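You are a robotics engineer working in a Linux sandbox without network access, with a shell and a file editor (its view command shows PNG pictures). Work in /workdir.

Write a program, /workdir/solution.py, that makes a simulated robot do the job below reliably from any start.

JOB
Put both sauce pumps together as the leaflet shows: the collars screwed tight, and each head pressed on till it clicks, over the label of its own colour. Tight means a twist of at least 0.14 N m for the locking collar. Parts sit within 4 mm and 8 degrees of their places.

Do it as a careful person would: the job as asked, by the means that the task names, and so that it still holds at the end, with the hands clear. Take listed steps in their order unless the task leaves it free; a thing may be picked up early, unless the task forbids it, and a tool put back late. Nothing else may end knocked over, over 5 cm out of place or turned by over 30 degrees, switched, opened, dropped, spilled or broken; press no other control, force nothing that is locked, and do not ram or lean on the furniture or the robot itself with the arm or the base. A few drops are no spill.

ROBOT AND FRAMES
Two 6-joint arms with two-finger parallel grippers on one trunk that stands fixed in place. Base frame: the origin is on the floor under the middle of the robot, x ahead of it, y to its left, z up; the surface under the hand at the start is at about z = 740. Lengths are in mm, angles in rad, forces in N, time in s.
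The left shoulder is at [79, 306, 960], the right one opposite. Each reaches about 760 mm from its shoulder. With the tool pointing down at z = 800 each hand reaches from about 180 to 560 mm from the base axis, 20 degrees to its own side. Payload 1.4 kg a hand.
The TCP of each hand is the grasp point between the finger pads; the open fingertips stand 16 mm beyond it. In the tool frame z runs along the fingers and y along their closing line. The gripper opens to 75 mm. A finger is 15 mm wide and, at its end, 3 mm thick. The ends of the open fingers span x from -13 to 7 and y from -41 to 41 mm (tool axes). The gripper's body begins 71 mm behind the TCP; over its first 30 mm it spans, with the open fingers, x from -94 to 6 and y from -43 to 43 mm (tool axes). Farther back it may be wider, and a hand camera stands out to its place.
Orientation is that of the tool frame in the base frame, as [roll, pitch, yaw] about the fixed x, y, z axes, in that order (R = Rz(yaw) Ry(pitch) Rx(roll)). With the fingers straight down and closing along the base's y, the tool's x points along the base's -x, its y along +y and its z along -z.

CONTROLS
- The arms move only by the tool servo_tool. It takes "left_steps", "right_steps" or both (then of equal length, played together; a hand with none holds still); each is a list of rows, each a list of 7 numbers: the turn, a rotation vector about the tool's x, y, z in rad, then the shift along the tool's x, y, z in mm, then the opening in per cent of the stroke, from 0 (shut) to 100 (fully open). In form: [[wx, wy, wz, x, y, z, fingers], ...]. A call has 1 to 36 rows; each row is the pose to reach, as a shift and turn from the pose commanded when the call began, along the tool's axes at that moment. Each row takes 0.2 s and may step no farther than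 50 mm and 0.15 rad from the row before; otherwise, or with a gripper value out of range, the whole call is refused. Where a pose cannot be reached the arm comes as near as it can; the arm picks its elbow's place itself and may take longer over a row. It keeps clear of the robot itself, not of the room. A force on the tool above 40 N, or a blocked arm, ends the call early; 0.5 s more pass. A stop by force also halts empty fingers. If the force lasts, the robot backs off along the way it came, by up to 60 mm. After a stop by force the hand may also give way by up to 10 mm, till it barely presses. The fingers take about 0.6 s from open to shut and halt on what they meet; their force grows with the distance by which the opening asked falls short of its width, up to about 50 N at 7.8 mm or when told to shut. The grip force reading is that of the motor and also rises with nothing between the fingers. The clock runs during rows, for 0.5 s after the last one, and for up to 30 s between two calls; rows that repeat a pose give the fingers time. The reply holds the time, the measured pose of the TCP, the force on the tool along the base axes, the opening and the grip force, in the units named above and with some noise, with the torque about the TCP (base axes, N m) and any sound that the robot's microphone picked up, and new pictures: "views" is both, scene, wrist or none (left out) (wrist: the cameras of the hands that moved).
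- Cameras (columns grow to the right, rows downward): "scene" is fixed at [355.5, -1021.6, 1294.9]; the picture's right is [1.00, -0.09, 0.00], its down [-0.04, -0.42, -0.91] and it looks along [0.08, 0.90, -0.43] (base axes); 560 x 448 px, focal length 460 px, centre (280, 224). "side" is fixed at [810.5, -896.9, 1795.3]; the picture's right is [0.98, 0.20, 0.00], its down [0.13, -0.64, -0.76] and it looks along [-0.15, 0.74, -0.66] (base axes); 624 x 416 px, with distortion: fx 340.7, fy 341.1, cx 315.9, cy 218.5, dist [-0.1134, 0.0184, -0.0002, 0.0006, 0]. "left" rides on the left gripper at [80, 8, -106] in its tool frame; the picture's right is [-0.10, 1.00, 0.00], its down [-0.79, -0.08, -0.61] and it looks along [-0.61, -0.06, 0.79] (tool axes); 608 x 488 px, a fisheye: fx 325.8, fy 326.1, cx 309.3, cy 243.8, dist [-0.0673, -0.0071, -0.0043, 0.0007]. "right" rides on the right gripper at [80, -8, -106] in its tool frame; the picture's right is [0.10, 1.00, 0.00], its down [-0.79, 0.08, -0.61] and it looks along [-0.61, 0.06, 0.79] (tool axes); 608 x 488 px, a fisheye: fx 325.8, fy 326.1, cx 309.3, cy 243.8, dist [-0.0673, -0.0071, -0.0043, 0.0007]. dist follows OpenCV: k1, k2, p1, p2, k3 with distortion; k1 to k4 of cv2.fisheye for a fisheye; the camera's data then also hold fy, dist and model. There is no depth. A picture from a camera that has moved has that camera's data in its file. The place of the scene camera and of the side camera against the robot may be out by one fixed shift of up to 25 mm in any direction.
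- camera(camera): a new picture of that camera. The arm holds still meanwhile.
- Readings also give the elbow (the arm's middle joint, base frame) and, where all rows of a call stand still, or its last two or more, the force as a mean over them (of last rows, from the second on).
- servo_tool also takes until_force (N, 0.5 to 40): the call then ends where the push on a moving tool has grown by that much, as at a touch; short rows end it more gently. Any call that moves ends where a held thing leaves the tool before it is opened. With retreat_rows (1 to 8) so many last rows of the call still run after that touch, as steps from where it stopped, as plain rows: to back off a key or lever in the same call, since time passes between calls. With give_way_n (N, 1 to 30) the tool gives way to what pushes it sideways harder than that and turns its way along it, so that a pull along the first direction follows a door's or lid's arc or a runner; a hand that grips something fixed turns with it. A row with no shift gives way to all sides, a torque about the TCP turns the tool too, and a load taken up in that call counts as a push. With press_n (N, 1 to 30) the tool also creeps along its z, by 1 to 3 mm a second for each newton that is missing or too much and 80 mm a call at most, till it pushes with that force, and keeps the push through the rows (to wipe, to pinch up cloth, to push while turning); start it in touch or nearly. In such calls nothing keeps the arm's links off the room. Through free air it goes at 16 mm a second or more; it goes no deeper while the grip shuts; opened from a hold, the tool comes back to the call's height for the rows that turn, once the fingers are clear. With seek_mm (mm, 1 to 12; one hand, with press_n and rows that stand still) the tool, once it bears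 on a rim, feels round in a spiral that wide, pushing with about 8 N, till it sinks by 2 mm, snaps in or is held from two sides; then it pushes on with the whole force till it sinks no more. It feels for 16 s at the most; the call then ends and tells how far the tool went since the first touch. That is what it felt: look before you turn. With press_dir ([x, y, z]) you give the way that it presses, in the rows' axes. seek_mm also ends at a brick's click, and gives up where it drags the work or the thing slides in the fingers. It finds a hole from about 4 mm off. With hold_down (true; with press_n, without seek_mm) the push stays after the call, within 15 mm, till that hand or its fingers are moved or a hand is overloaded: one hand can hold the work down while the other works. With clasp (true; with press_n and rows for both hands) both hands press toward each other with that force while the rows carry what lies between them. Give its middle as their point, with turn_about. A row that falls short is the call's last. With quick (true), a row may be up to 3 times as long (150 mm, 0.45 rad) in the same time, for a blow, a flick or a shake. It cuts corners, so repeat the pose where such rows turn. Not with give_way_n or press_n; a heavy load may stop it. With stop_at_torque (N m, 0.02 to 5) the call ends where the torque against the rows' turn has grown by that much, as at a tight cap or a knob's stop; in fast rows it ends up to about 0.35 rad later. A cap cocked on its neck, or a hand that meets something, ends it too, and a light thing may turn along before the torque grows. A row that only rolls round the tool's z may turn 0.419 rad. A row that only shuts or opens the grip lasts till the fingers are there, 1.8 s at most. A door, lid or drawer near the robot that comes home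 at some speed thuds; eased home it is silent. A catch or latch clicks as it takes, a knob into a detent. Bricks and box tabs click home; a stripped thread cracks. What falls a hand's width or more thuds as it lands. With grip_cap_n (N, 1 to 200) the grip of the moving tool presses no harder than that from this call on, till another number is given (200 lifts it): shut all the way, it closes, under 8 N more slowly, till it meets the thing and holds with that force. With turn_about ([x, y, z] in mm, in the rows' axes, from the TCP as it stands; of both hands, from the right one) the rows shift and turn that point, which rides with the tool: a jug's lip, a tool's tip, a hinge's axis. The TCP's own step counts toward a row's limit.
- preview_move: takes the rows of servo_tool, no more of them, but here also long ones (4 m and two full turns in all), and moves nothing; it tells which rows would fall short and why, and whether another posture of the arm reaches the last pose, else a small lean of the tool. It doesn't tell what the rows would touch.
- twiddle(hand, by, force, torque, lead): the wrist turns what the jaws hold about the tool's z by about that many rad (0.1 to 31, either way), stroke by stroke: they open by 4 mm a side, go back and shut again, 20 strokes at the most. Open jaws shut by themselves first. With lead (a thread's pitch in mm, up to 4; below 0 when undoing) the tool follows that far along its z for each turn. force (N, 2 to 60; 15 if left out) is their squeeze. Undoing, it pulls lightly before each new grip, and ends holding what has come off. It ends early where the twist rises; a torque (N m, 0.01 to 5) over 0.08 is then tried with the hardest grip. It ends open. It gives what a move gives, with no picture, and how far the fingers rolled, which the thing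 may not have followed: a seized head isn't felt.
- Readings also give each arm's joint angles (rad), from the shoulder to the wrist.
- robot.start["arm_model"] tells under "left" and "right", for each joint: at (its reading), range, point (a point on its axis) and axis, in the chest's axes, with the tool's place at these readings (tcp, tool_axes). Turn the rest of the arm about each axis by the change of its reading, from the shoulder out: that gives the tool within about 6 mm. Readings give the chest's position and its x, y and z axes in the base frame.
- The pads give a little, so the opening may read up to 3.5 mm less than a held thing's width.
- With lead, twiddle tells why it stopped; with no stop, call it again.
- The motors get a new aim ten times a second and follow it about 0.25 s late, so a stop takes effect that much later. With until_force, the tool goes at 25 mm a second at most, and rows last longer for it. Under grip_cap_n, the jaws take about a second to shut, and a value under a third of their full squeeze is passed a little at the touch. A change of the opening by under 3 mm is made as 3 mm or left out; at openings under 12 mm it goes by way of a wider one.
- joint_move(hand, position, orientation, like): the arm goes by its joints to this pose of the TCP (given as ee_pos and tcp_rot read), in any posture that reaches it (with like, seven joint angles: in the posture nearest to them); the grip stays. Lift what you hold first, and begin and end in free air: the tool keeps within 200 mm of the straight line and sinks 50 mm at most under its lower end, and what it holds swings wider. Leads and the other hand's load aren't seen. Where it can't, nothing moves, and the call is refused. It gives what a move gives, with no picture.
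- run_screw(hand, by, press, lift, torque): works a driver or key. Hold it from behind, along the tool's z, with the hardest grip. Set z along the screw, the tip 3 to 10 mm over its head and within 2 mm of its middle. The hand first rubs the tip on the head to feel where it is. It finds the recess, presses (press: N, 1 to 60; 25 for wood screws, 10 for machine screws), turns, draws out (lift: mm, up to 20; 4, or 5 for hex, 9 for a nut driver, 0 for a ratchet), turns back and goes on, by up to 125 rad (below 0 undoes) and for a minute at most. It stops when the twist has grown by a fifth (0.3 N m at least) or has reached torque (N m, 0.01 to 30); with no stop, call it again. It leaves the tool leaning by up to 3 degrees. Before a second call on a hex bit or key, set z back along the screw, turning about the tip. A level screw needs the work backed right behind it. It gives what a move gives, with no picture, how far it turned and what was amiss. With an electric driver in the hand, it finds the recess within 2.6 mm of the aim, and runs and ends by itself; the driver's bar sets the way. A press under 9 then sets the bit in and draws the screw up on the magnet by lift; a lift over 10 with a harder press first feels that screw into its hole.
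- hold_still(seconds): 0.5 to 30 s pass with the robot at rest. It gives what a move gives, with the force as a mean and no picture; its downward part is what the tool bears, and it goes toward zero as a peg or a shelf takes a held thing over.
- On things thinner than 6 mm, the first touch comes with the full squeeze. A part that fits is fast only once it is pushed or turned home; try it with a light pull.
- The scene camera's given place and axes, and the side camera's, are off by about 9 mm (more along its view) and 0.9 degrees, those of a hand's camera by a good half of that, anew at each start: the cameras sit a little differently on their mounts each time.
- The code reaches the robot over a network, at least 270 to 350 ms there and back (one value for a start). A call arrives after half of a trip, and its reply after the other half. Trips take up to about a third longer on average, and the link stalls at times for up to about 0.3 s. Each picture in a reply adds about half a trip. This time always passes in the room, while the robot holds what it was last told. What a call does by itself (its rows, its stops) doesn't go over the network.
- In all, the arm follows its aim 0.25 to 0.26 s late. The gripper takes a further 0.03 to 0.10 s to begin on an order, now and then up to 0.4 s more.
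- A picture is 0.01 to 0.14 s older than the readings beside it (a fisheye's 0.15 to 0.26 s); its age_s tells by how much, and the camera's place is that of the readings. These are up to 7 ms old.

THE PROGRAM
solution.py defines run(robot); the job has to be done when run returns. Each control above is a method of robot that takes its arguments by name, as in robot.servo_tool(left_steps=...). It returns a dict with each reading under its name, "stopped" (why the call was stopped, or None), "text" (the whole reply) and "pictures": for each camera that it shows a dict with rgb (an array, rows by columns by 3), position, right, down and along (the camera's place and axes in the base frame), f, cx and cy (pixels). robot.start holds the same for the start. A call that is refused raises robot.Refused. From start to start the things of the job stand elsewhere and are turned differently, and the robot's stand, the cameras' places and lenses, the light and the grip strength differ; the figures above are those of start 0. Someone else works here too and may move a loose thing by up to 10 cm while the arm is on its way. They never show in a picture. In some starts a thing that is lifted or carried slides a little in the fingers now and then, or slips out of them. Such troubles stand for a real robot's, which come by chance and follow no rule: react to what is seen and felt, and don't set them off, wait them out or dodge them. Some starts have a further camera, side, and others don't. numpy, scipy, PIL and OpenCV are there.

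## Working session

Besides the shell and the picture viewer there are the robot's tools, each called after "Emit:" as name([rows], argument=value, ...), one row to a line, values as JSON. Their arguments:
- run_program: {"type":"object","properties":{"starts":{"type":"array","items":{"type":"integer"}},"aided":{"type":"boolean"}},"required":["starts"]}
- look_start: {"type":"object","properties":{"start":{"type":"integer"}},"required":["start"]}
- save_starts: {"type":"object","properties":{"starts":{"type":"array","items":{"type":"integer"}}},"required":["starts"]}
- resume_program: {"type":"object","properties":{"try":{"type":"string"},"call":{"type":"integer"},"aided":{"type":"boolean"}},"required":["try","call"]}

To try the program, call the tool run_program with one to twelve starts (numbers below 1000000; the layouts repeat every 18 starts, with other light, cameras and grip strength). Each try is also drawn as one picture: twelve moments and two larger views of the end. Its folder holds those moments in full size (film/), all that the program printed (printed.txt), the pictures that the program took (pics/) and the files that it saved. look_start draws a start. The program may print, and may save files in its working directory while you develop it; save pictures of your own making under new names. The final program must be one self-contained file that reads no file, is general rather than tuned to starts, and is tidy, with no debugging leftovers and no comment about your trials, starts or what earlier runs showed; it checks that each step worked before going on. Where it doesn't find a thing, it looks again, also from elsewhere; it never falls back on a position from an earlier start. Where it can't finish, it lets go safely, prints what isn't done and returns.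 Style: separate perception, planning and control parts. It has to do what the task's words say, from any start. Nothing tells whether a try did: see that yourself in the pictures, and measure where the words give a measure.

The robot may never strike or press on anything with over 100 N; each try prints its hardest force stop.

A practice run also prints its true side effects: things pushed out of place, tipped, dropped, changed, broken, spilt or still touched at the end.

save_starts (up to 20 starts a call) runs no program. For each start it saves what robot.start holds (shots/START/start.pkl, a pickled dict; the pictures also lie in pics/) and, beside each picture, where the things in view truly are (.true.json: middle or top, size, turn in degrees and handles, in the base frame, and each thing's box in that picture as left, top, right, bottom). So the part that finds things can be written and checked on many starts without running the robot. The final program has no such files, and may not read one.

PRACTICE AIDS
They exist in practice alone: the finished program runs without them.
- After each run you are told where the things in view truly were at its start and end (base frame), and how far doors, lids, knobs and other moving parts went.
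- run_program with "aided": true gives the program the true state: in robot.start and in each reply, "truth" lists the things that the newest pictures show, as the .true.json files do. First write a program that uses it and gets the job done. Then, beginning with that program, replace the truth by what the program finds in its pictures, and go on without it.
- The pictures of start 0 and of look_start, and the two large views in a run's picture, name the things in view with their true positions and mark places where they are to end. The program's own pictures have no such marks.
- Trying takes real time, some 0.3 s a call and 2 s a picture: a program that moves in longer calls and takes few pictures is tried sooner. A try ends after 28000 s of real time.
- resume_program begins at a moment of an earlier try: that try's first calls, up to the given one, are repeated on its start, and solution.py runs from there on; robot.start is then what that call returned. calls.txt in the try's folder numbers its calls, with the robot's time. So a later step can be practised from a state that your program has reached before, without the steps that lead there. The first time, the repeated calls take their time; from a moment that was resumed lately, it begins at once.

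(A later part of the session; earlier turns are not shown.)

```bash
cd /workdir; cat src/c_shapes.py src/g_plan.py
```

```text
# ======================================================================
# Perception: what the things look like
# ======================================================================

# The contrast to expect at an edge. Where both of its faces show, the cues before SEAM count as ANY;
# a RIM's top is lighter than its wall, and a LIP is lighter than all that shows beside it.
ANY, DARK, RED, YELLOW, CREAM, SEAM, WIRE, RIM, LIP = range(9)


def rounded_rectangle(half_x, half_y, radius=0.0, middle=(0, 0)):
    """Corner points, anticlockwise."""
    corners = []
    for k, (sx, sy) in enumerate(((1, 1), (-1, 1), (-1, -1), (1, -1))):
        for a in (k + np.linspace(0, 1, 4 if radius > 6 else 2 if radius else 1)) * np.pi / 2:
            corners.append((sx * (half_x - radius) + radius * np.cos(a), sy * (half_y - radius) + radius * np.sin(a)))
    return np.array(corners) + middle


class Shape:
    """The edges that a thing shows and the solids with which it hides others; origin at its foot.

    An edge point is a row of: place, tangent, the normals of the two faces that meet there,
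    the way out of the thing, the contrast to expect (cue), and the length that it stands for.
    """

    def __init__(self, spacing=2.5):
        self.spacing = spacing
        self.rows = []
        self.cones = []
        self.solids = []

    def edge(self, start, end, face, other_face, cue, out=None):
        start, end = np.asarray(start, float), np.asarray(end, float)
        length = np.linalg.norm(end - start)
        count = max(1, round(length / self.spacing))
        out = unit(np.add(face, other_face)) if out is None else out
        for k in range(count):
            place = start + (end - start) * (k + 0.5) / count
            self.rows.append(np.r_[place, (end - start) / length, face, other_face, out, cue, length / count])

    def rim(self, outline, z, cue, face=EZ, hole=False, painted=False):
        """A level edge round an outline."""
        for a, b in zip(outline, np.roll(outline, -1, 0)):
            side = unit([b[1] - a[1], a[0] - b[0], 0]) * (-1 if hole else 1)
            self.edge((*a, z), (*b, z), face, 0 * side if painted else side, cue, side if painted else None)

    def prism(self, outline, bottom, top, cue, foot=True, top_outline=None, top_cue=None):
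        top_outline = outline if top_outline is None else top_outline
        self.rim(top_outline, top, cue if top_cue is None else top_cue)
        if foot:
            self.rim(outline, bottom, cue, -EZ)
        sides = [unit([b[1] - a[1], a[0] - b[0], 0]) for a, b in zip(outline, np.roll(outline, -1, 0))]
        for k, (low, high) in enumerate(zip(outline, top_outline)):
            self.edge((*low, bottom), (*high, top), sides[k - 1], sides[k], cue)
        self.solids.append(Solid([(*corner, bottom) for corner in outline] + [(*corner, top) for corner in top_outline]))

    def ring(self, radius, z, cue, face=(0, 1), other_face=(1, 0), frame=np.eye(4)):
        """A circular edge; the faces' normals are given as (outward, upward)."""
        count = max(16, round(2 * np.pi * radius / self.spacing * 1.3))
        for a in np.arange(count) * 2 * np.pi / count:
            radial = frame[:3, :3] @ (np.cos(a), np.sin(a), 0)
            first, second = (f[0] * radial + f[1] * frame[:3, 2] for f in (face, other_face))
            self.rows.append(np.r_[frame[:3, 3] + radius * radial + z * frame[:3, 2], np.cross(frame[:3, 2], radial),
                                   first, second, unit(first + second), cue, 2 * np.pi * radius / count])

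    def rounded_corners(self, half_x, half_y, radius, bottom, top, cue):
        for k, (sx, sy) in enumerate(((1, 1), (-1, 1), (-1, -1), (1, -1))):
            frame = upright(sx * (half_x - radius), sy * (half_y - radius), 0, (k + 0.5) * np.pi / 2)
            self.cones.append((frame, radius, radius, bottom, top, (1, 0), cue, np.pi / 4))

    def turned(self, radius, bottom, top, cue, top_radius=None, frame=np.eye(4), ends=(True, True)):
        """A cylinder or cone."""
        top_radius = top_radius or radius
        wall = unit([top - bottom, radius - top_radius])
        self.cones.append((frame, radius, top_radius, bottom, top, wall, cue, np.pi))
        self.solids.append(drum(radius, bottom, top, frame, top_radius))
        if ends[0]:
            self.ring(radius, bottom, cue, (0, -1), wall, frame)
        if ends[1]:
            self.ring(top_radius, top, cue, (0, 1), wall, frame)

    def seen_from(self, eye):
        """Place, tangent, way out, cue and length of the edge points that face the eye."""
        if isinstance(self.rows, list):
            self.rows = np.array(self.rows).reshape(-1, 17)
        sight = unit(eye - self.rows[:, :3])
        first, second = (sight * self.rows[:, 6:9]).sum(1), (sight * self.rows[:, 9:12]).sum(1)
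        rows = self.rows[:, [0, 1, 2, 3, 4, 5, 12, 13, 14, 15, 16]]
        crease = (first > 0) & (second > 0)
        rows[np.where(crease, rows[:, 9] < SEAM, rows[:, 9] == RIM), 9] = ANY
        rows[crease, 6:9] = unit(self.rows[crease, 9:12] - self.rows[crease, 6:9])
        rows[crease, 10] *= 0.5
        parts = [rows[(np.maximum(first, second) > 0.03) & ~(crease & (np.minimum(first, second) < 0.2))]]
        for frame, radius, top_radius, bottom, top, wall, cue, arc in self.cones:
            x, y, z = apply(inverse(frame), eye)
            cosine = (radius - wall[1] / wall[0] * (z - bottom)) / (np.hypot(x, y) + 1e-9)
            if abs(cosine) > 0.95:
                continue
            count = max(1, round((top - bottom) / self.spacing))
            sides = wrap(np.arctan2(y, x) + np.arccos(cosine) * np.array([1, -1]))
            for a in sides[np.abs(sides) <= arc]:
                radial = np.array([np.cos(a), np.sin(a), 0])
                start, end = apply(frame, [radius * radial + bottom * EZ, top_radius * radial + top * EZ])
                places = start + np.outer((np.arange(count) + 0.5) / count, end - start)
                rest = np.r_[unit(end - start), frame[:3, :3] @ radial, cue, (top - bottom) / count]
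                parts.append(np.c_[places, np.tile(rest, (count, 1))])
        return np.vstack(parts)

    def bulk(self, place):
        return Bulk((solid, place) for solid in self.solids)


class Group:
    """Shapes at their places, as one shape."""

    def __init__(self, members):
        self.members = members

    def seen_from(self, eye):
        parts = [shape.seen_from(apply(inverse(place), eye)) for shape, place in self.members]
        for rows, (_, place) in zip(parts, self.members):
            rows[:, :9] = rows[:, :9] @ block_diag(*[place[:3, :3].T] * 3) + np.r_[place[:3, 3], np.zeros(6)]
        return np.vstack(parts)

    def bulk(self, place):
        return Bulk((solid, place @ own) for shape, own in self.members for solid in shape.solids)


TABLE = 740.0
TRAY_FLOOR = 4.0
TRAY_HALF = np.array([130.5, 161.9])
CUPS = {"piston": (12, 5, 14.0), "spring": (85, 60, 14.0), "barrel": (12, 100, 17.7)}
BAY_X = {"yellow": -52.3, "red": 52.3}


def stand_shape():
    shape = Shape(5)
    shape.prism(rounded_rectangle(105, 65), 0, 50, SEAM, foot=False)
    for x in BAY_X.values():
        shape.rim(rounded_rectangle(30.6, 44.6, 0, (x, 0)), 50, SEAM, hole=True)
    shape.spacing = 2.5
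    for x, cue in ((BAY_X["yellow"], YELLOW), (BAY_X["red"], RED)):
        shape.rim(rounded_rectangle(42, 6.75, 0, (x, -55.4)), 50.2, cue, painted=True)
        label = rounded_rectangle(41.8, 15.8, 0, (x, 27.4))
        for a, b in zip(label, np.roll(label, -1, 0)):
            shape.edge((a[0], -65.2, a[1]), (b[0], -65.2, b[1]), -EY, 0 * EY, cue, unit([b[1] - a[1], 0, a[0] - b[0]]))
    return shape


def tray_shape(sign):
    """The left tray (sign 1) or its mirror image."""
    shape = Shape(6)
    outline = rounded_rectangle(*TRAY_HALF, 15.4)
    shape.rim(outline, 12.15, DARK)
    shape.rim(outline, 1, DARK, -EZ)
    for axis, end in itertools.product((0, 1), (1, -1)):
        low, high = np.r_[-TRAY_HALF, 0], np.r_[TRAY_HALF, 12]
        low[axis], high[axis] = sorted(end * (TRAY_HALF[axis] - np.array([0, 8])))
        shape.solids.append(block(low, high, 8.0))
    shape.spacing = 2.5
    for x, y, radius in CUPS.values():
        shape.turned(radius, TRAY_FLOOR, 15.7, ANY, frame=pose((sign * x, y, 0)))
    return shape


def jar_shape():
    shape = Shape(3)
    outline = rounded_rectangle(29, 43, 2.7)
    shape.rim(outline, 0, ANY, -EZ)
    shape.rim(outline, 105, RIM)
    shape.rim(rounded_rectangle(26.4, 40.4, 1.5), 105, LIP, hole=True)
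    shape.rounded_corners(29, 43, 2.7, 0, 105, ANY)
    shape.solids.append(Solid([(*corner, z) for corner in outline for z in (0, 105)]))
    return shape


def lid_shape():
    shape = Shape(3)
    shape.prism(rounded_rectangle(24.6, 38.7), 0, 6, DARK, top_outline=rounded_rectangle(25.8, 39.8))
    shape.prism(rounded_rectangle(29, 43), 6, 14, DARK, top_cue=ANY)
    shape.ring(13.4, 14, ANY, (0, 1), (-1, 0))
    for sign in (1, -1):
        shape.prism(rounded_rectangle(16, 3, 0, (0, sign * 22)), 14, 21, ANY,
                    top_outline=rounded_rectangle(16, 2, 0, (0, sign * 23)))
    return shape


def barrel_shape():
    shape = Shape(2.5)
    shape.turned(13, 0, 80, ANY, ends=(True, False))
    shape.prism(rounded_rectangle(18, 18), 80, 87.7, ANY)
    shape.turned(13.1, 87.7, 110, ANY, ends=(False, True))
    shape.ring(10.9, 110, ANY, (0, 1), (-1, 0))
    return shape


def spring_shape():
    shape = Shape(3)
    shape.turned(8.8, 0, 60, WIRE)
    return shape


def piston_shape():
    shape = Shape(2)
    shape.turned(9.8, 0, 20, CREAM)
    shape.turned(6.05, 20, 76.7, CREAM, ends=(False, True))
    shape.turned(4.6, 76.7, 87.8, CREAM, ends=(False, True))
    return shape


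def collar_shape():
    shape = Shape(2)
    shape.turned(18.9, 0, 16, DARK, ends=(True, False))
    shape.ring(18.9, 16, ANY)
    shape.ring(7, 16, ANY, (0, 1), (-1, 0))
    return shape


def head_shape(cue):
    """Its spout points along -y."""
    shape = Shape(2)
    shape.turned(14.8, 0, 23.6, cue, ends=(True, False))
    shape.ring(14.8, 23.6, cue, unit([1, 1]), (1, 0))
    shape.turned(14.8, 23.6, 28, cue, 10.9, ends=(False, True))
    root, bend, tip = np.array([(0, 0, 19.3), (0, -49.7, 19.3), (0, -55.5, 9.75)])
    shape.turned(3.85, 15, 49.7, cue, frame=pointing(root, bend - root), ends=(False, False))
    shape.turned(3.85, 2, np.linalg.norm(tip - bend), cue, frame=pointing(bend, tip - bend), ends=(False, True))
    return shape


def fingers_shape(opening):
    """The fingers' outline as their own camera sees it, in tool axes."""
    lines = [(EY, [(7, 2.7, 14.5), (7, 7.2, -9), (7, 13, -25), (7, 21.6, -45)]), (EZ, [(5.2, 0.3, 16.1), (5.2, 2, 16.1)])]
    if opening > 20:
        lines.append((-EY, [(-7.6, 0, 14), (-23.5, 0.4, -3.8), (-45.3, 2, -28)]))
    shape = Shape(1.5)
    for (out, corners), mirror in itertools.product(lines, ((1, 1, 1), (1, -1, 1))):
        corners = (np.array(corners) + EY * opening / 2) * mirror
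        for start, end in zip(corners, corners[1:]):
            shape.edge(start, end, EX, 0 * EX, ANY, out * mirror)
    return shape


# folds: how many turns about its axis leave it the same (0: it is round).
Kind = namedtuple("Kind", "name shape height folds")
STAND = Kind("stand", stand_shape(), 50, 1)
TRAYS = {"left": Kind("left tray", tray_shape(1), 12, 1), "right": Kind("right tray", tray_shape(-1), 12, 1)}
JAR = Kind("jar", jar_shape(), 105, 2)
LID = Kind("lid", lid_shape(), 21, 2)
BARREL = Kind("barrel", barrel_shape(), 110, 4)
SPRING = Kind("spring", spring_shape(), 60, 0)
PISTON = Kind("piston", piston_shape(), 88, 0)
COLLAR = Kind("collar", collar_shape(), 16, 0)
HEADS = {"red": Kind("red head", head_shape(RED), 28, 1), "yellow": Kind("yellow head", head_shape(YELLOW), 28, 1)}


# ======================================================================
# Planning: routes and lookouts
# ======================================================================

ROBOT_BODY = Bulk((solid, np.eye(4)) for solid in (block((-200, -440, 835), (150, 440, 893), 30.0),
                                                   drum(75, 893, 1750, spacing=30.0)))
TRAVEL_MARGIN = 22.0
ARM_MARGIN = 28.0
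LEEWAY = 0.05
# While a thing is lost, the hands stay above all that it may be.
HIGHEST_PART, HIGHEST_PUMP = 125.0, 215.0
HAND_EXTREMES = np.array([(0, 40, 16, 1), (0, -40, 16, 1), (80, 0, -106, 1), (-44, 0, -205, 1)])


class Snag(Exception):
    """A step did not go as planned."""


class OutOfReach(Snag):
    """An arm cannot get where it should."""


def outward(side):
    return 1 if side == "left" else -1


def tool_turn(azimuth, pitch, lean=0.0):
    """Fingers down, the camera behind them as seen along azimuth; pitch swings the fingers ahead."""
    return rotation(EZ * azimuth) @ rotation(-EY * pitch) @ rotation(EX * lean) @ FINGERS_DOWN


def posture(arm, radius, bearing, z, pitch=0.0, roll=0.0, lean=0.0):
    """The joints that put the tool at a radius and bearing from the arm's base; bearings grow outward."""
    bearing, roll, lean = (angle * outward(arm.side) for angle in (bearing, roll, lean))
    position = arm.kinematics.base * (1, 1, 0) + (radius * np.cos(bearing), radius * np.sin(bearing), z)
    return arm.kinematics.solve(pose(position, tool_turn(bearing, pitch, lean) @ rotation(-EZ * roll)))


def parked(arm):
    return posture(arm, 280, 0.35, 1010, 0.15)


def survey_postures(arm, sweep):
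    """Postures that show an arm's half of the table; each further sweep shows it from elsewhere."""
    return [posture(arm, *np.add(numbers, sweep * np.array([-12, 0.14, 12, 0.05, 0.2, 0]))) for numbers in (
        (265, 0.45, 975, -0.1, 0.0, 0.0), (375, 0.55, 1000, 0.15, -0.4, 0.1), (430, 0.05, 1000, 0.35, 0.3, 0.0),
        (270, -0.1, 975, -0.08, -0.3, 0.15), (330, -0.4, 1000, 0.1, 0.8, -0.2), (440, -0.55, 1000, 0.3, -0.3, 0.0),
        (400, -0.95, 1010, 0.3, 0.2, -0.1), (290, -0.9, 990, 0.0, -0.2, 0.1))]


class Space:
    """The room that one arm has to move in, with what it carries."""

    def __init__(self, scene, arm, ignored=(), with_other_arm=True, reserved=Bulk()):
        self.arm = arm
        self.floor = TABLE + max([-6] + [HIGHEST_PUMP if thing.kind is STAND else HIGHEST_PART
                                         for thing in scene.things if thing.lost])
        self.things = scene.bulk([*ignored, *(thing for thing in scene.things if thing.holder is arm)])
        self.other_arm = Bulk(piece for other in scene.arms.values() if other is not arm and with_other_arm
                              for piece in other.bulk().pieces) + reserved
        self.load = [(solid, thing.place) for thing in scene.things if thing.holder is arm
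                     for solid in thing.kind.shape.solids]
        self.far_edge = far_edge(scene)

    def clearance(self, joints, opening, enough=TRAVEL_MARGIN):
        """The least gap between the arm in that posture and all else, but no more than enough."""
        tool = self.arm.tool_at(joints)
        hand, links = self.arm.hand_bulk(tool, opening), self.arm.links_at(joints)
        body = Bulk(hand.pieces[2 * len(FINGER):] + links.pieces[1:])
        hand = hand + Bulk((solid, tool @ place) for solid, place in self.load)
        enough = min(enough, body.lowest() - TABLE - TRAY_FLOOR, hand.lowest() - self.floor)
        if self.far_edge is not None:
            enough = min(enough, -(hand.corners() @ self.far_edge[:3]).max() - self.far_edge[3])
        enough = (hand + Bulk(links.pieces[1:])).gap(self.things, enough)
        enough = hand.gap(ROBOT_BODY, enough + 10) - 10
        return (hand + links).gap(self.other_arm, enough + ARM_MARGIN) - ARM_MARGIN

    def raised(self, joints, rise):
        """The posture with the tool higher, and nearer the base if it has to be."""
        tool = self.arm.tool_at(joints)
        inward = unit((self.arm.kinematics.base - tool[:3, 3]) * (1, 1, 0))
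        options = self.arm.joints_for(np.array([shifted(tool, EZ * rise + inward * back) for back in range(0, 260, 20)]))
        usable = self.arm.kinematics.leeway(options) > min(LEEWAY, self.arm.kinematics.leeway(joints))
        return options[usable.argmax()] if usable.any() else joints

    def route(self, goal, opening):
        """Postures from where the arm is to the goal, as clear of everything as its two ends allow."""
        if not self.arm.kinematics.leeway(goal) > -0.02:
            raise OutOfReach(f"the {self.arm.side} arm cannot reach there")
        start = self.arm.stance.joints
        ends = [(self.arm.tool_at(joints)[:3, 3], self.clearance(joints, opening)) for joints in (start, goal)]
        ways = [[start, goal]] + [[start, self.raised(start, up), self.raised(goal, down), goal]
                                  for up, down in ((40, 40), (100, 20), (20, 100), (100, 100), (180, 180))]
        drawn_in = [np.r_[joints[0], parked(self.arm)[1:5], joints[5]] for joints in (start, goal)]
        ways += [[start, self.raised(start, rise), *drawn_in, self.raised(goal, rise), goal] for rise in (60, 160)]
        best, least = None, 12.0
        for way in ways:
            path, shortfall = through(way, 0.035), 0.0
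            for joints in path[1:-1]:
                position = self.arm.tool_at(joints)[:3, 3]
                need = min(TRAVEL_MARGIN, *(gap - 2 + 0.25 * np.linalg.norm(position - end) for end, gap in ends))
                shortfall = max(shortfall, need - self.clearance(joints, opening, need))
                if shortfall >= least:
                    break
            if shortfall < least:
                best, least = path, shortfall
            if least < 0.1:
                break
        if best is None:
            raise OutOfReach(f"the {self.arm.side} arm has no clear route")
        return best

    def lookouts(self, point, opening, worth, count, cover=Bulk(), nearest=130.0):
        """Clear postures from which the arm's camera has the point in sight past the cover, the worthiest first.

        worth rates the vectors from the point to the camera.
        """
        arm, chance, size = self.arm, np.random.default_rng(1), 120000
        heights, azimuths = chance.uniform(0.1, 1.0, size), chance.uniform(-np.pi, np.pi, size)
        offsets = np.c_[np.sqrt(1 - heights ** 2)[:, None] * np.c_[np.cos(azimuths), np.sin(azimuths)], heights]
        offsets *= chance.uniform(nearest, 380, (size, 1))
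        along = unit(np.c_[chance.uniform(-1.6, 1.6, (size, 2)), -np.ones(size)])
        across = unit(np.cross(along, np.c_[chance.normal(size=(size, 2)), np.zeros(size)]))
        tools = np.tile(np.eye(4), (size, 1, 1))
        tools[:, :3, :3] = np.stack([np.cross(across, along), across, along], -1)
        tools[:, :3, 3] = point + offsets - tools[:, :3, :3] @ arm.eye[:3, 3]
        seen = np.einsum("nij,ni->nj", tools[:, :3, :3], point - tools[:, :3, 3])
        arm.lens.camera = arm.eye
        joints = arm.joints_for(tools)
        usable = np.flatnonzero(arm.lens.in_frame(arm.lens.project(seen), 75) & (arm.kinematics.leeway(joints) > 0.12))
        usable = usable[~gripper_bulk(np.eye(4), opening).hides(arm.eye[:3, 3], seen[usable], 16)]
        usable = usable[~cover.hides(point, point + offsets[usable], 7)]
        centred = unit(seen[usable] - arm.eye[:3, 3]) @ arm.eye[:3, 2]
        left, found = usable[np.argsort(-worth(offsets[usable]) * centred)], []
        for _ in range(600):
            if not len(left) or len(found) == count:
                break
            shortfall = TRAVEL_MARGIN - 4 - self.clearance(joints[left[0]], opening)
            if shortfall <= 0:
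                found.append(joints[left[0]])
                left = left[np.linalg.norm(offsets[left] - offsets[left[0]], axis=1) > 45]
            else:
                moves = np.einsum("nij,kj->nki", tools[left, :3] - tools[left[0], :3], HAND_EXTREMES)
                left = left[np.linalg.norm(moves, axis=2).max(1) > 15 + shortfall]
        return found


def through(postures, step):
    """A dense path through some postures."""
    path = [postures[0]]
    for start, end in zip(postures, postures[1:]):
        path.extend(np.linspace(start, end, 1 + max(1, int(np.ceil(np.abs(end - start).max() / step))))[1:])
    return path


def tray_corners(tray):
    return apply(tray.pose, np.c_[rounded_rectangle(*TRAY_HALF), np.zeros(4)])


def far_edge(scene):
    """The plane behind the trays, leaning back like the leaflet that stands there."""
    trays = trays_of(scene)
    if len(trays) < 2:
        return None
    away = unit(np.cross(trays[0].pose[:3, 3] - trays[1].pose[:3, 3], EZ))
    away *= np.sign(away[0])
    reach = max((tray_corners(tray) @ away).max() for tray in trays) + 90
    normal = unit(away - 0.4 * EZ)
    return np.r_[normal, -normal @ (away * reach + EZ * TABLE)]
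```

```bash
cd /workdir; cat src/h_grips.py src/i_hand.py
```

```text
# ======================================================================
# Planning: where each part goes
# ======================================================================

# How a part goes in: into which thing, through a mouth how high on that one, how deep it is pushed and how much farther
# it gets later; from what depth on it has entered, and how far short it is still home; from how high it is brought,
# with which pushes in turn, and with how much play (level, vertical, tilt, yaw) it sits in the end.
Fitting = namedtuple("Fitting", "support mouth depth farther entry short clear forces play")
HEAD_FITTING = Fitting(PISTON, 88, 12, 0, 1.5, 1.5, 16, (6, 10, 14, 18, 22, 26, 30, 33), (0.6, 1.0, 0.02, 0.05))
FITTINGS = {JAR: Fitting(STAND, 50, 44, 0, 2.8, 2.5, 16, (3, 6, 10), (1.2, 0.6, 0.005, 0.025)),
            LID: Fitting(JAR, 105, 6, 0, 1.2, 0.8, 16, (6, 12, 20, 28), (0.3, 0.5, 0.005, 0.008)),
            BARREL: Fitting(LID, 14, 80, 0, 2.8, 2.0, 16, (4, 8, 14), (0.7, 0.6, 0.007, 0.06)),
            SPRING: Fitting(BARREL, 110, 36, 68, 2.8, 10, 16, (0, 2), (1.0, 1.0, 0.01, 1)),
            PISTON: Fitting(BARREL, 110, 44, 0, 2.8, 2.0, 16, (2, 6, 10, 16), (0.7, 1.5, 0.025, 1)),
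            COLLAR: Fitting(PISTON, 75, 36.7, 6, 2.8, 2.5, 29, (3, 5, 7), (0.8, 1.5, 0.015, 1)),
            **{kind: HEAD_FITTING for kind in HEADS.values()}}


class Seat:
    """A part's place: down through the mouth of its support, on the parts of the earlier seats."""

    def __init__(self, part, colour, stand, earlier):
        self.part, self.colour, self.earlier = part, colour, list(earlier)
        self.fitting, self.stack = FITTINGS[part.kind], [seat.part for seat in earlier]
        self.support = next(thing for thing in (stand, *self.stack) if thing.kind is self.fitting.support)
        self.guide = stand if part.kind.folds == 1 else self.support
        self.mouth = np.array([BAY_X[colour] * (self.support is stand), 0, self.fitting.mouth])
        self.depth, self.turn = self.fitting.depth, 0.0

    def at(self, height):
        """The part's pose with its foot so far above the mouth."""
        return upright(*(apply(self.support.pose, self.mouth) + EZ * height), yaw_of(self.guide.pose) + self.turn)

    @property
    def home(self):
        return self.at(-self.depth)

    @property
    def height(self):
        """How far the part's foot is above the mouth."""
        return self.part.pose[2, 3] - self.at(0)[2, 3]

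    def halts(self):
        """Where the part may have come to rest if it slipped out over its seat."""
        return [self.at(height) for height in (0, -self.fitting.depth / 2, -self.fitting.depth, -self.depth)]

    def go_farther(self):
        self.depth = self.fitting.depth + self.fitting.farther

    def yaw_miss(self, place):
        """How far a place is turned from the nearest turn in which the part fits."""
        folds = self.part.kind.folds
        return wrap(yaw_of(place) - yaw_of(self.home), 2 * np.pi / folds) if folds else 0.0

    def align(self, place):
        """Of the turns in which the part fits, takes the one nearest to a place."""
        self.turn += yaw_of(place) - yaw_of(self.home) - self.yaw_miss(place)

    def in_line(self, aside, tilt):
        mouth = apply(inverse(self.part.pose), self.at(0)[:3, 3])
        return not self.part.lost and np.linalg.norm(mouth[:2]) < aside and tilt_of(self.part.pose) < tilt

    def has_entered(self):
        return self.in_line(5, 0.2) and self.height < -self.fitting.entry

    def holds(self):
        """Whether the part sits as it should."""
        return (self.in_line(3.5, 0.1) and -3.5 < self.height + self.depth < self.fitting.short + 1
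                and abs(self.yaw_miss(self.part.pose)) < 0.1)

    def bind(self, scene):
        """Tells the scene that the fitted part may have moved, but only within its play."""
        play = spread(*self.fitting.play)
        self.align(self.part.pose)
        scene.loosen(self.part, play / 4)
        scene.relate(self.part, self.support, self.home, play)


def plan_seats(scene, stand):
    """All seats in the leaflet's order; of two like parts, each bay gets the one on its side."""
    pumps = []
    for colour, x in BAY_X.items():
        seats = []
        for kind in (JAR, LID, BARREL, SPRING, PISTON, COLLAR, HEADS[colour]):
            alike = [thing for thing in scene.things if thing.kind is kind]
            part = max(alike, key=lambda thing: thing.pose[1, 3] * x * np.copysign(1, stand.pose[1, 0]))
            seats.append(Seat(part, colour, stand, seats))
        pumps.append(seats)
    return [seat for pair in zip(*pumps) for seat in pair]


# ======================================================================
# Planning: grips, and which arm takes a part where
# ======================================================================

# A way to hold a part: the fingertips' height over its foot, its width between the pads, the squeeze,
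# the sides to take it from, and what it costs to use this hold.
Hold = namedtuple("Hold", "height width force azimuths cost", defaults=[0])
ALL_ROUND = tuple(np.radians(range(0, 360, 15)))
ACROSS, ALONG = (np.pi / 2, -np.pi / 2), (0, np.pi)
BESIDE_SPOUT = tuple(side + np.radians(turn) for side in ACROSS for turn in range(-45, 46, 15))
HOLDS = {JAR: [Hold(80, 58, 18, ACROSS)], LID: [Hold(7, 58, 25, ACROSS), Hold(15.5, 50, 25, ALONG, 2)],
         BARREL: [Hold(95, 26, 30, ALL_ROUND)], SPRING: [Hold(44, 17.6, 15, ALL_ROUND)],
         PISTON: [Hold(60, 12.1, 25, ALL_ROUND)], COLLAR: [Hold(3, 37.6, 30, ALL_ROUND)],
         **{kind: [Hold(6, 29.6, 45, BESIDE_SPOUT)] for kind in HEADS.values()}}
PITCHES = np.radians([0, 10, 20, 30, 40, 50, -10, -20, -30, -40])
SPARE_OPENING, RELEASE_OPENING = 22.0, 12.0
OVER_PART, OVER_PISTON = 38.0, 65.0

# An arm's trip with a part: the grip is the tool's pose in the part's frame, the goal the part's pose at the end.
Leg = namedtuple("Leg", "arm hold grip goal cost")


def grip_of(hold, azimuth, pitch):
    turn = tool_turn(azimuth, pitch)
    lowest = ((FINGERTIP_CORNERS - PAD) @ turn[2]).min()
    return pose(EZ * (hold.height - lowest) - turn @ PAD, turn)


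def fingertips_height(tools):
    return (tools[..., 2, :3] @ FINGERTIP_CORNERS.T).min(-1) + tools[..., 2, 3]


def headroom(tool, things):
    """How far a tool must rise for its fingertips to be well over some things."""
    return max(thing.bulk().corners()[:, 2].max() for thing in things) + 12 - fingertips_height(tool)


def alike_poses(kind, place):
    """All poses in which an upright part looks the same."""
    count = kind.folds or len(ALL_ROUND)
    return np.array([place @ upright(0, 0, 0, 2 * np.pi * k / count) for k in range(count)])


class Stop:
    """Prices tool poses at which an arm takes or leaves a part, coming from so many mm above."""

    def __init__(self, scene, arm, part, rise, spare, ignored=()):
        self.scene, self.arm, self.rise, self.spare = scene, arm, rise, spare
        self.space = Space(scene, arm, (part, *ignored), with_other_arm=False)
        self.space.load = []
        self.known = {}

    def strain(self, tools):
        """Grows as the joints near their ends; infinite beyond."""
        raised = tools.copy()
        raised[..., 2, 3] += self.rise
        joints = self.arm.joints_for(tools)
        leeway = np.minimum(self.arm.kinematics.leeway(joints), self.arm.kinematics.leeway(self.arm.joints_for(raised)))
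        return np.where(leeway > LEEWAY, 0.12 / np.maximum(leeway, LEEWAY) + 0.05 * joints[..., 5] ** 2, np.inf)

    def crowding(self, tool, hold):
        """Grows as the arm nears other things; infinite where it would touch them."""
        key = tool.round(3).tobytes()
            opening = min(hold.width + self.spare, FULL_OPENING)
            gap = min(self.space.clearance(self.arm.joints_for(shifted(tool, EZ * up)), opening, 12)
                      for up in (0, min(self.rise, 30)))
            self.known[key] = ((12 - gap) / 5) ** 2 if gap > 1 else np.inf


def best_leg(kind, place, taking, goals, leaving):
    """The cheapest way for an arm to take a part from a place to one of some goals, or None."""
    holds, grips = zip(*((hold, grip_of(hold, azimuth, pitch)) for hold in HOLDS[kind]
                         for azimuth in hold.azimuths for pitch in PITCHES))
    starts = place @ np.array(grips)
    starts[:, 2, 3] += np.maximum(floor_at(taking.scene, place[:3, 3]) + 2.5 - fingertips_height(starts), 0)
    grips = inverse(place) @ starts
    ends = goals @ grips[:, None]
    slants = np.arccos(np.clip(-starts[:, 2, 2], -1, 1)) ** 2 + np.arccos(np.clip(-grips[:, 2, 2], -1, 1)) ** 2
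    costs = np.where(np.abs(starts[:, 2, 1]) < 0.2, 2.5 * slants + 30 * starts[:, 2, 1] ** 2, np.inf)
    costs = (costs + taking.strain(starts) + [hold.cost for hold in holds])[:, None] + leaving.strain(ends)
    best = None
    for k, g in zip(*np.unravel_index(np.argsort(costs, axis=None), costs.shape)):
        if costs[k, g] >= (best.cost if best else np.inf):
            break
        cost = costs[k, g] + taking.crowding(starts[k], holds[k])
        cost += leaving.crowding(ends[k, g], holds[k]) if cost < np.inf else 0
        if cost < (best.cost if best else np.inf):
            best = Leg(leaving.arm, holds[k], grips[k], goals[g], cost)
    return best


def cheapest(legs):
    return min(filter(None, legs), key=lambda leg: leg.cost, default=None)


def free_spots(scene, part, count):
    """Clear, level places between and on the trays, the nearest to both arms first."""
    corners = np.vstack([tray_corners(tray) for tray in trays_of(scene)])[:, :2]
    edges = ConvexHull(corners).equations
    grid = np.mgrid[tuple(slice(low, high, 25) for low, high in zip(corners.min(0), corners.max(0)))].reshape(2, -1).T
    grid = grid[(grid @ edges[:, :2].T + edges[:, 2]).max(1) < -45]
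    reach = np.max([np.linalg.norm(grid - arm.kinematics.base[:2], axis=1) for arm in scene.arms.values()], axis=0)
    others, room, spots = scene.bulk([part]), drum(55, 0, 110), []
    for x, y in grid[np.argsort(reach)]:
        spot = resting(scene, upright(x, y, 0))
        if all(np.linalg.norm((spot - other)[:2, 3]) > 40 for other in spots) and Bulk([(room, spot)]).gap(others, 1) > 0:
            spots.append(spot)
        if len(spots) == count:
            break
    return spots


def plan_leg(scene, seat):
    """The next leg on a part's way to its seat, and whether it ends there; if not, it ends at a spot to change grip."""
    part, kind, arms = seat.part, seat.part.kind, scene.arms.values()
    taking = [Stop(scene, arm, part, OVER_PART, SPARE_OPENING) for arm in arms]
    seating = [Stop(scene, arm, part, seat.depth + seat.fitting.clear, RELEASE_OPENING, seat.stack) for arm in arms]

    def to_seat(place):
        return cheapest(best_leg(kind, place, take, alike_poses(kind, seat.home), leave)
                        for take, leave in zip(taking, seating))

    direct = to_seat(part.pose)
    best, least = direct, direct.cost if direct else np.inf
    if least > 7:
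        turns = np.arange(0, 2 * np.pi / kind.folds, np.pi / 6) if kind.folds else [0]
        for spot, yaw in itertools.product(free_spots(scene, part, 6), turns):
            spot = spot @ upright(0, 0, 0, yaw)
            second = to_seat(spot)
            if second and second.cost + 3 < least:
                first = cheapest(best_leg(kind, part.pose, stop, alike_poses(kind, spot), stop) for stop in taking)
                if first and first.cost + second.cost + 2 < least:
                    best, least = first, first.cost + second.cost + 2
    if best is None:
        raise Snag(f"no grip takes the {kind.name} to its place")
    return best, best is direct


def plan_push(scene, seat):
    """How to take hold again of a part that has entered its seat."""
    stops = (Stop(scene, arm, seat.part, OVER_PISTON, RELEASE_OPENING, seat.stack) for arm in scene.arms.values())
    leg = cheapest(best_leg(seat.part.kind, seat.part.pose, stop, seat.home[None], stop) for stop in stops)
    if leg is None:
        raise Snag(f"no grip gets at the {seat.part.kind.name} in its place")
    return leg


def plan_parking(scene, part, hold):
    """A free spot on which the arm that holds a part can stand it."""
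    stop = Stop(scene, part.holder, part, OVER_PART, RELEASE_OPENING)
    goals = np.array([spot @ upright(0, 0, 0, yaw) for spot in free_spots(scene, part, 14) for yaw in ALL_ROUND])
    tools = goals.reshape(-1, 4, 4) @ inverse(part.place)
    strains = stop.strain(tools)
    for k in np.argsort(strains):
        if strains[k] < np.inf and stop.crowding(tools[k], hold) < 2:
            return goals[k]
    raise Snag(f"there is no room to put the {part.kind.name} down")


# How an arm turns a collar: the pitch of its grip, the side from which it begins, and how far it goes on clockwise.
Stroke = namedtuple("Stroke", "arm pitch azimuth sweep merit")


def plan_stroke(scene, seat):
    """The longest stroke that either arm can give a collar in one hold; the hand comes and goes at its middle."""
    hold, step = HOLDS[COLLAR][0], np.pi / 18
    foot, best = pose(seat.part.pose[:3, 3]), None
    for pitch, arm in itertools.product(sorted(PITCHES, key=abs), scene.arms.values()):
        tools = np.array([foot @ grip_of(hold, -step * k, pitch) for k in range(36)])
        usable = arm.kinematics.leeway(arm.joints_for(tools)) > 0.1
        if best is None or usable.sum() * step - 3 * abs(pitch) > best.merit:
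            stop = Stop(scene, arm, seat.part, OVER_PISTON, RELEASE_OPENING, seat.stack)
            usable[usable] = [stop.crowding(tool, hold) < 3 for tool in tools[usable]]
            steps = np.array([np.r_[np.roll(usable, -k), False].argmin() - 1 for k in range(36)])
            first, sweep = steps.argmax(), steps.max() * step
            stroke = Stroke(arm, pitch, -step * first, sweep, sweep - 3 * abs(pitch))
            middle = foot @ grip_of(hold, stroke.azimuth - sweep / 2, pitch)
            if sweep > 0.4 and stop.strain(middle) < np.inf and (best is None or stroke.merit > best.merit):
                best = stroke
    if best is None:
        raise Snag("no arm can turn the collar")
    return best


# ======================================================================
# Control: moving soft arms whose joints stick
# ======================================================================

# A moving joint trails its command by its friction, which grows with its load, and by what its weight pulls.
LAG = np.array([7.2, 7.8, 18.3, 19.5, 17.0, 14.3]) / 1000
LAG_BY_LOAD = np.array([0, 1.94, 0, 0, 8.0, 0]) / 1000
DROOP = np.array([0.3, -1.9, -23.6, 1.2, 0, 0.3]) / 1000
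DROOP_BY_LOAD = np.array([0, -0.1, 4.0, -5.0, -3.0, 0]) / 1000
STIFFNESS = np.array([80.0, 80.0, 80.0, 12.0, 10.0, 10.0])
SHOULDER = 1
EVEN_WEIGHTS = np.diag([1, 1, 1, 35, 35, 35])
RUN_UPS = np.array(list(itertools.product((-1.5, -1, 1, 1.5), repeat=6))) * (0.02, 0.03, 0.03, 0.036, 0.036, 0.032)


def learn_lag(learnt, ways, shortfall, gain):
    """Adds to what is learnt of the lag of each joint, backward and forward."""
    learnt += gain * np.clip(shortfall, -0.015, 0.015) * np.array([ways < 0, ways > 0])
    np.clip(learnt, -0.025, 0.025, out=learnt)


class Hand:
    """Drives one arm and its gripper. Rows count from the last command, so that is kept track of."""

    def __init__(self, robot, scene, side):
        self.robot, self.scene, self.side = robot, scene, side
        self.arm = scene.arms[side]
        self.kinematics = self.arm.kinematics
        self.command = self.kinematics.first_joints.copy()
        self.command_known = True
        self.opening = FULL_OPENING
        self.travel_lag, self.landing_lag = np.zeros((2, 2, 6))
        self.wrench = np.zeros(6)
        self.partner = self.hold = None
        self.clicks = 0

    @property
    def joints(self):
        return self.arm.stance.joints

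    @property
    def load(self):
        return next((thing for thing in self.scene.things if thing.holder is self.arm), None)

    def lag(self, joints, ways, learnt=None):
        """How far the command must be ahead of joints that turn these ways (-1, 0 or 1)."""
        load = self.kinematics.gravity(joints)
        back, forth = self.travel_lag if learnt is None else learnt
        return (DROOP + DROOP_BY_LOAD * load + ways * (LAG + LAG_BY_LOAD * np.abs(load))
                + (back * (1 - ways) + forth * (1 + ways)) / 2)

    def read(self, reply):
        """Takes the readings of both arms, for an arm at rest creeps on."""
        for hand in (self, self.partner):
            joints = hand.kinematics.solve(read_tool(reply, hand.side))
            if not np.isnan(joints).any():
                drive = np.clip((hand.command - joints) / 0.01, -1, 1)
                self.scene.take_stances({hand.side: Stance(joints, drive, reply[hand.side + "_grip_width"])})
            hand.wrench = np.r_[reply[hand.side + "_ft_force"], reply[hand.side + "_moment"]]
            hand.clicks += any(sound in reply["text"] for sound in ("snap", "click"))

    def notice_drops(self):
        for hand in (self, self.partner):
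            if hand.load and hand.arm.stance.opening < hand.hold.width - 7:
                self.scene.lose(hand.load)
                raise Snag(f"a part slipped out of the {hand.side} hand")

    def call(self, control, **arguments):
        try:
            return getattr(self.robot, control)(**arguments)
        except self.robot.Refused as refusal:
            raise Snag(f"the {self.side} arm refused a move: {refusal}") from refusal

    def play(self, commands, rest=1, **options):
        """Sends commanded postures as rows, and holds the last one for some more."""
        rows = [self.command]
        for command in commands:
            move = difference(self.kinematics.tool(command), self.kinematics.tool(rows[-1]))
            parts = int(np.ceil(max(np.linalg.norm(move[:3]) / 45, np.linalg.norm(move[3:]) / 0.135, 0.01)))
            rows.extend(np.linspace(rows[-1], command, parts + 1)[1:])
        rows = np.clip(rows[1:] + rows[-1:] * rest, *(self.kinematics.range + (0.005, -0.005)).T)
        for first in range(0, len(rows), 36):
            back = inverse(self.kinematics.tool(self.command))
            moves = [back @ self.kinematics.tool(row) for row in rows[first:first + 36]]
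            steps = [[*rotation_vector(move[:3, :3]), *move[:3, 3], self.opening / FULL_OPENING * 100] for move in moves]
            reply = self.call("servo_tool", **{self.side + "_steps": np.array(steps).tolist()}, **options)
            self.command = rows[first:first + 36][-1]
            self.read(reply)
            halted = reply["stopped"] or "out of reach" in reply["text"]
            if halted:
                self.command, self.command_known = self.joints + self.lag(self.joints, np.zeros(6)), False
            self.notice_drops()
            if halted:
                raise Snag(f"the {self.side} arm stopped: {reply['stopped'] or 'out of reach'}")
        return reply

    def effort(self, joints, force, point):
        """How much farther to command the joints for a point of the tool (in its frame) to bear down with a force."""
        place = apply(self.kinematics.tool(joints), point)
        return -force / 1000 * self.kinematics.jacobian(joints, place)[2] / STIFFNESS

    def follow(self, path, pace=1.0, force=None, point=PAD, **options):
        """Moves through a dense path of postures; at pace 1 the tool goes some 170 mm a second.

        With a force, or two for its beginning and end, the move is in touch and bears down so hard at a point.
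        """
        path = np.array(path)
        tools = [self.kinematics.tool(joints) for joints in path]
        moves = np.array([difference(b, a) for a, b in zip(tools, tools[1:])])
        rows = np.maximum(np.linalg.norm(moves[:, :3], axis=1) / 34, np.abs(np.diff(path, axis=0)).max(1) / 0.1) / pace
        rows = np.r_[0, np.cumsum(rows + 1e-6)]
        times = np.linspace(0, 1, 3 + int(1.25 * rows[-1]))
        times = rows[-1] * (times - 0.1 * np.sin(2 * np.pi * times))
        path = np.array([np.interp(times, rows, angles) for angles in path.T]).T
        ways, turned, commands = np.zeros(6), path[0], []
        for joints in path[1:]:
            moving = np.abs(joints - turned) > 0.002
            ways, turned = np.where(moving, np.sign(joints - turned), ways), np.where(moving, joints, turned)
            commands.append(joints + self.lag(joints, ways))
        if force is None:
            reply = self.play(commands, rest=2, **options)
            learn_lag(self.travel_lag, ways, path[-1] - self.joints, 0.35)
            return reply
        first, last = np.broadcast_to(force, 2)
        commands = [command + self.effort(joints, first, point) for command, joints in zip(commands, path[1:])]
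        rise = np.linspace(0, last - first, 1 + int(np.ceil(abs(last - first) / 2.5)))[1:]
        return self.play(commands + [commands[-1] + self.effort(path[-1], more, point) for more in rise], rest=2, **options)

    def regain_command(self):
        """After a stop the command is not known; a move by the joints, in free air, sets it anew."""
        if not self.command_known:
            tool = self.kinematics.tool(self.joints)
            roll, pitch = np.arctan2(tool[2, 1], tool[2, 2]), -np.arcsin(tool[2, 0])
            reply = self.call("joint_move", hand=self.side, position=tool[:3, 3].tolist(),
                              orientation=[roll, pitch, np.arctan2(tool[1, 0], tool[0, 0])])
            self.command, self.command_known = self.joints.copy(), True
            self.read(reply)

    def travel(self, goal):
        """Goes to a posture by a clear route."""
        if np.abs(goal - self.joints).max() > 0.02:
            self.follow(Space(self.scene, self.arm).route(goal, self.arm.stance.opening if self.load else self.opening))
        self.regain_command()

    def withdraw(self):
        if np.abs(parked(self.arm) - self.joints).max() > 0.08 or not self.command_known:
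            self.travel(parked(self.arm))

    def trace(self, tools, pace, force=None, point=PAD, **options):
        """Moves the tool through a dense row of true poses, the first of which is its own."""
        path = self.arm.joints_for(np.array(tools))
        path = path[:np.r_[self.kinematics.leeway(path[1:]) > -0.12, False].argmin() + 1]
        if len(path) < 2 or np.isnan(path).any():
            raise OutOfReach(f"the {self.side} arm cannot reach there")
        return self.follow(path - path[0] + self.joints, pace, force, point, **options)

    def slide(self, target, pace=0.4, force=None, point=PAD):
        """Moves the tool in a straight line to a true pose."""
        twist = difference(target, self.arm.tool)
        shares = np.linspace(0, 1, 2 + int(max(np.linalg.norm(twist[:3]) / 4, np.linalg.norm(twist[3:]) / 0.03)))
        return self.trace([nudged(self.arm.tool, twist * share) for share in shares], pace, force, point)

    def rise(self, height):
        self.slide(shifted(self.arm.tool, EZ * height))

    def miss(self, target, point):
        """The twist about a point of the tool (in its frame) that would bring the tool to a pose."""
        return about(self.arm.tool[:3, :3] @ point) @ difference(target, self.arm.tool)

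    def run_up(self, point):
        """Turns of all joints, none of them small, that together bring a point of the tool nearly straight down."""
        twists = RUN_UPS @ (about(apply(self.arm.tool, point)) @ self.arm.joint_rates()).T
        costs = (((twists + (0, 0, 13, 0, 0, 0)) * (1, 1, 0.5, 30, 30, 20)) ** 2).sum(1)
        return RUN_UPS[np.where(RUN_UPS[:, SHOULDER] > 0, costs, np.inf).argmin()]

    def land(self, target, run_up):
        """Backs off and comes to a pose again, for only joints that are under way stop where they should."""
        goal = self.joints + self.arm.errors[PLAY] * self.arm.stance.drive
        goal = goal + self.arm.joints_for(target) - self.arm.joints_for(self.arm.tool)
        if not self.kinematics.leeway(goal) > -0.12:
            raise OutOfReach(f"the {self.side} arm cannot reach there")
        ways = np.sign(run_up)
        end = goal + self.lag(goal, ways, self.landing_lag) - self.arm.errors[PLAY] * ways
        self.play([*[goal - run_up + self.lag(goal, -ways)] * 3, *np.linspace(end - run_up, end, 8)[1:], end, end,
                   goal + self.lag(goal, 0 * ways)], rest=0)
        return goal - self.joints

    def settle(self, target, point, within, weights=EVEN_WEIGHTS, tries=8):
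        """Lands anew till the weighted miss at a point of the tool (in its frame) is within so many mm."""
        run_up = self.run_up(point)
        for count in range(tries):
            if np.linalg.norm(weights @ self.miss(target, point)) < within * (1 + 0.08 * count):
                break
            learn_lag(self.landing_lag, np.sign(run_up), self.land(target, run_up), max(0.6 - 0.1 * count, 0.3))

    def arc(self, point):
        """The twist about a point for each mm that the shoulder alone lifts it."""
        twist = about(point) @ self.arm.joint_rates()[:, SHOULDER]
        return twist / twist[2]

    def dip(self, point, depth):
        """Lowers a point by the shoulder alone: the other joints stay stuck, so the way is known exactly."""
        ways = np.eye(6)[SHOULDER] * np.sign(depth)
        turn = ways * abs(depth / (about(point) @ self.arm.joint_rates())[2, SHOULDER])
        start = self.joints + self.lag(self.joints, ways)
        self.play(np.linspace(start, start + turn, 4))

    def relax(self):
        """Takes the push out of the joints without moving them."""
        self.play([self.joints + self.lag(self.joints, np.zeros(6))], rest=0)

    def set_opening(self, opening, **options):
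        self.opening = min(opening, FULL_OPENING)
        return self.play([self.command], rest=4, **options)

    def picture(self):
        reply = self.play([], views="wrist")
        view = View(reply["pictures"][self.side], self.side, self.scene.stances())
        self.scene.aim(view)
        return view
```

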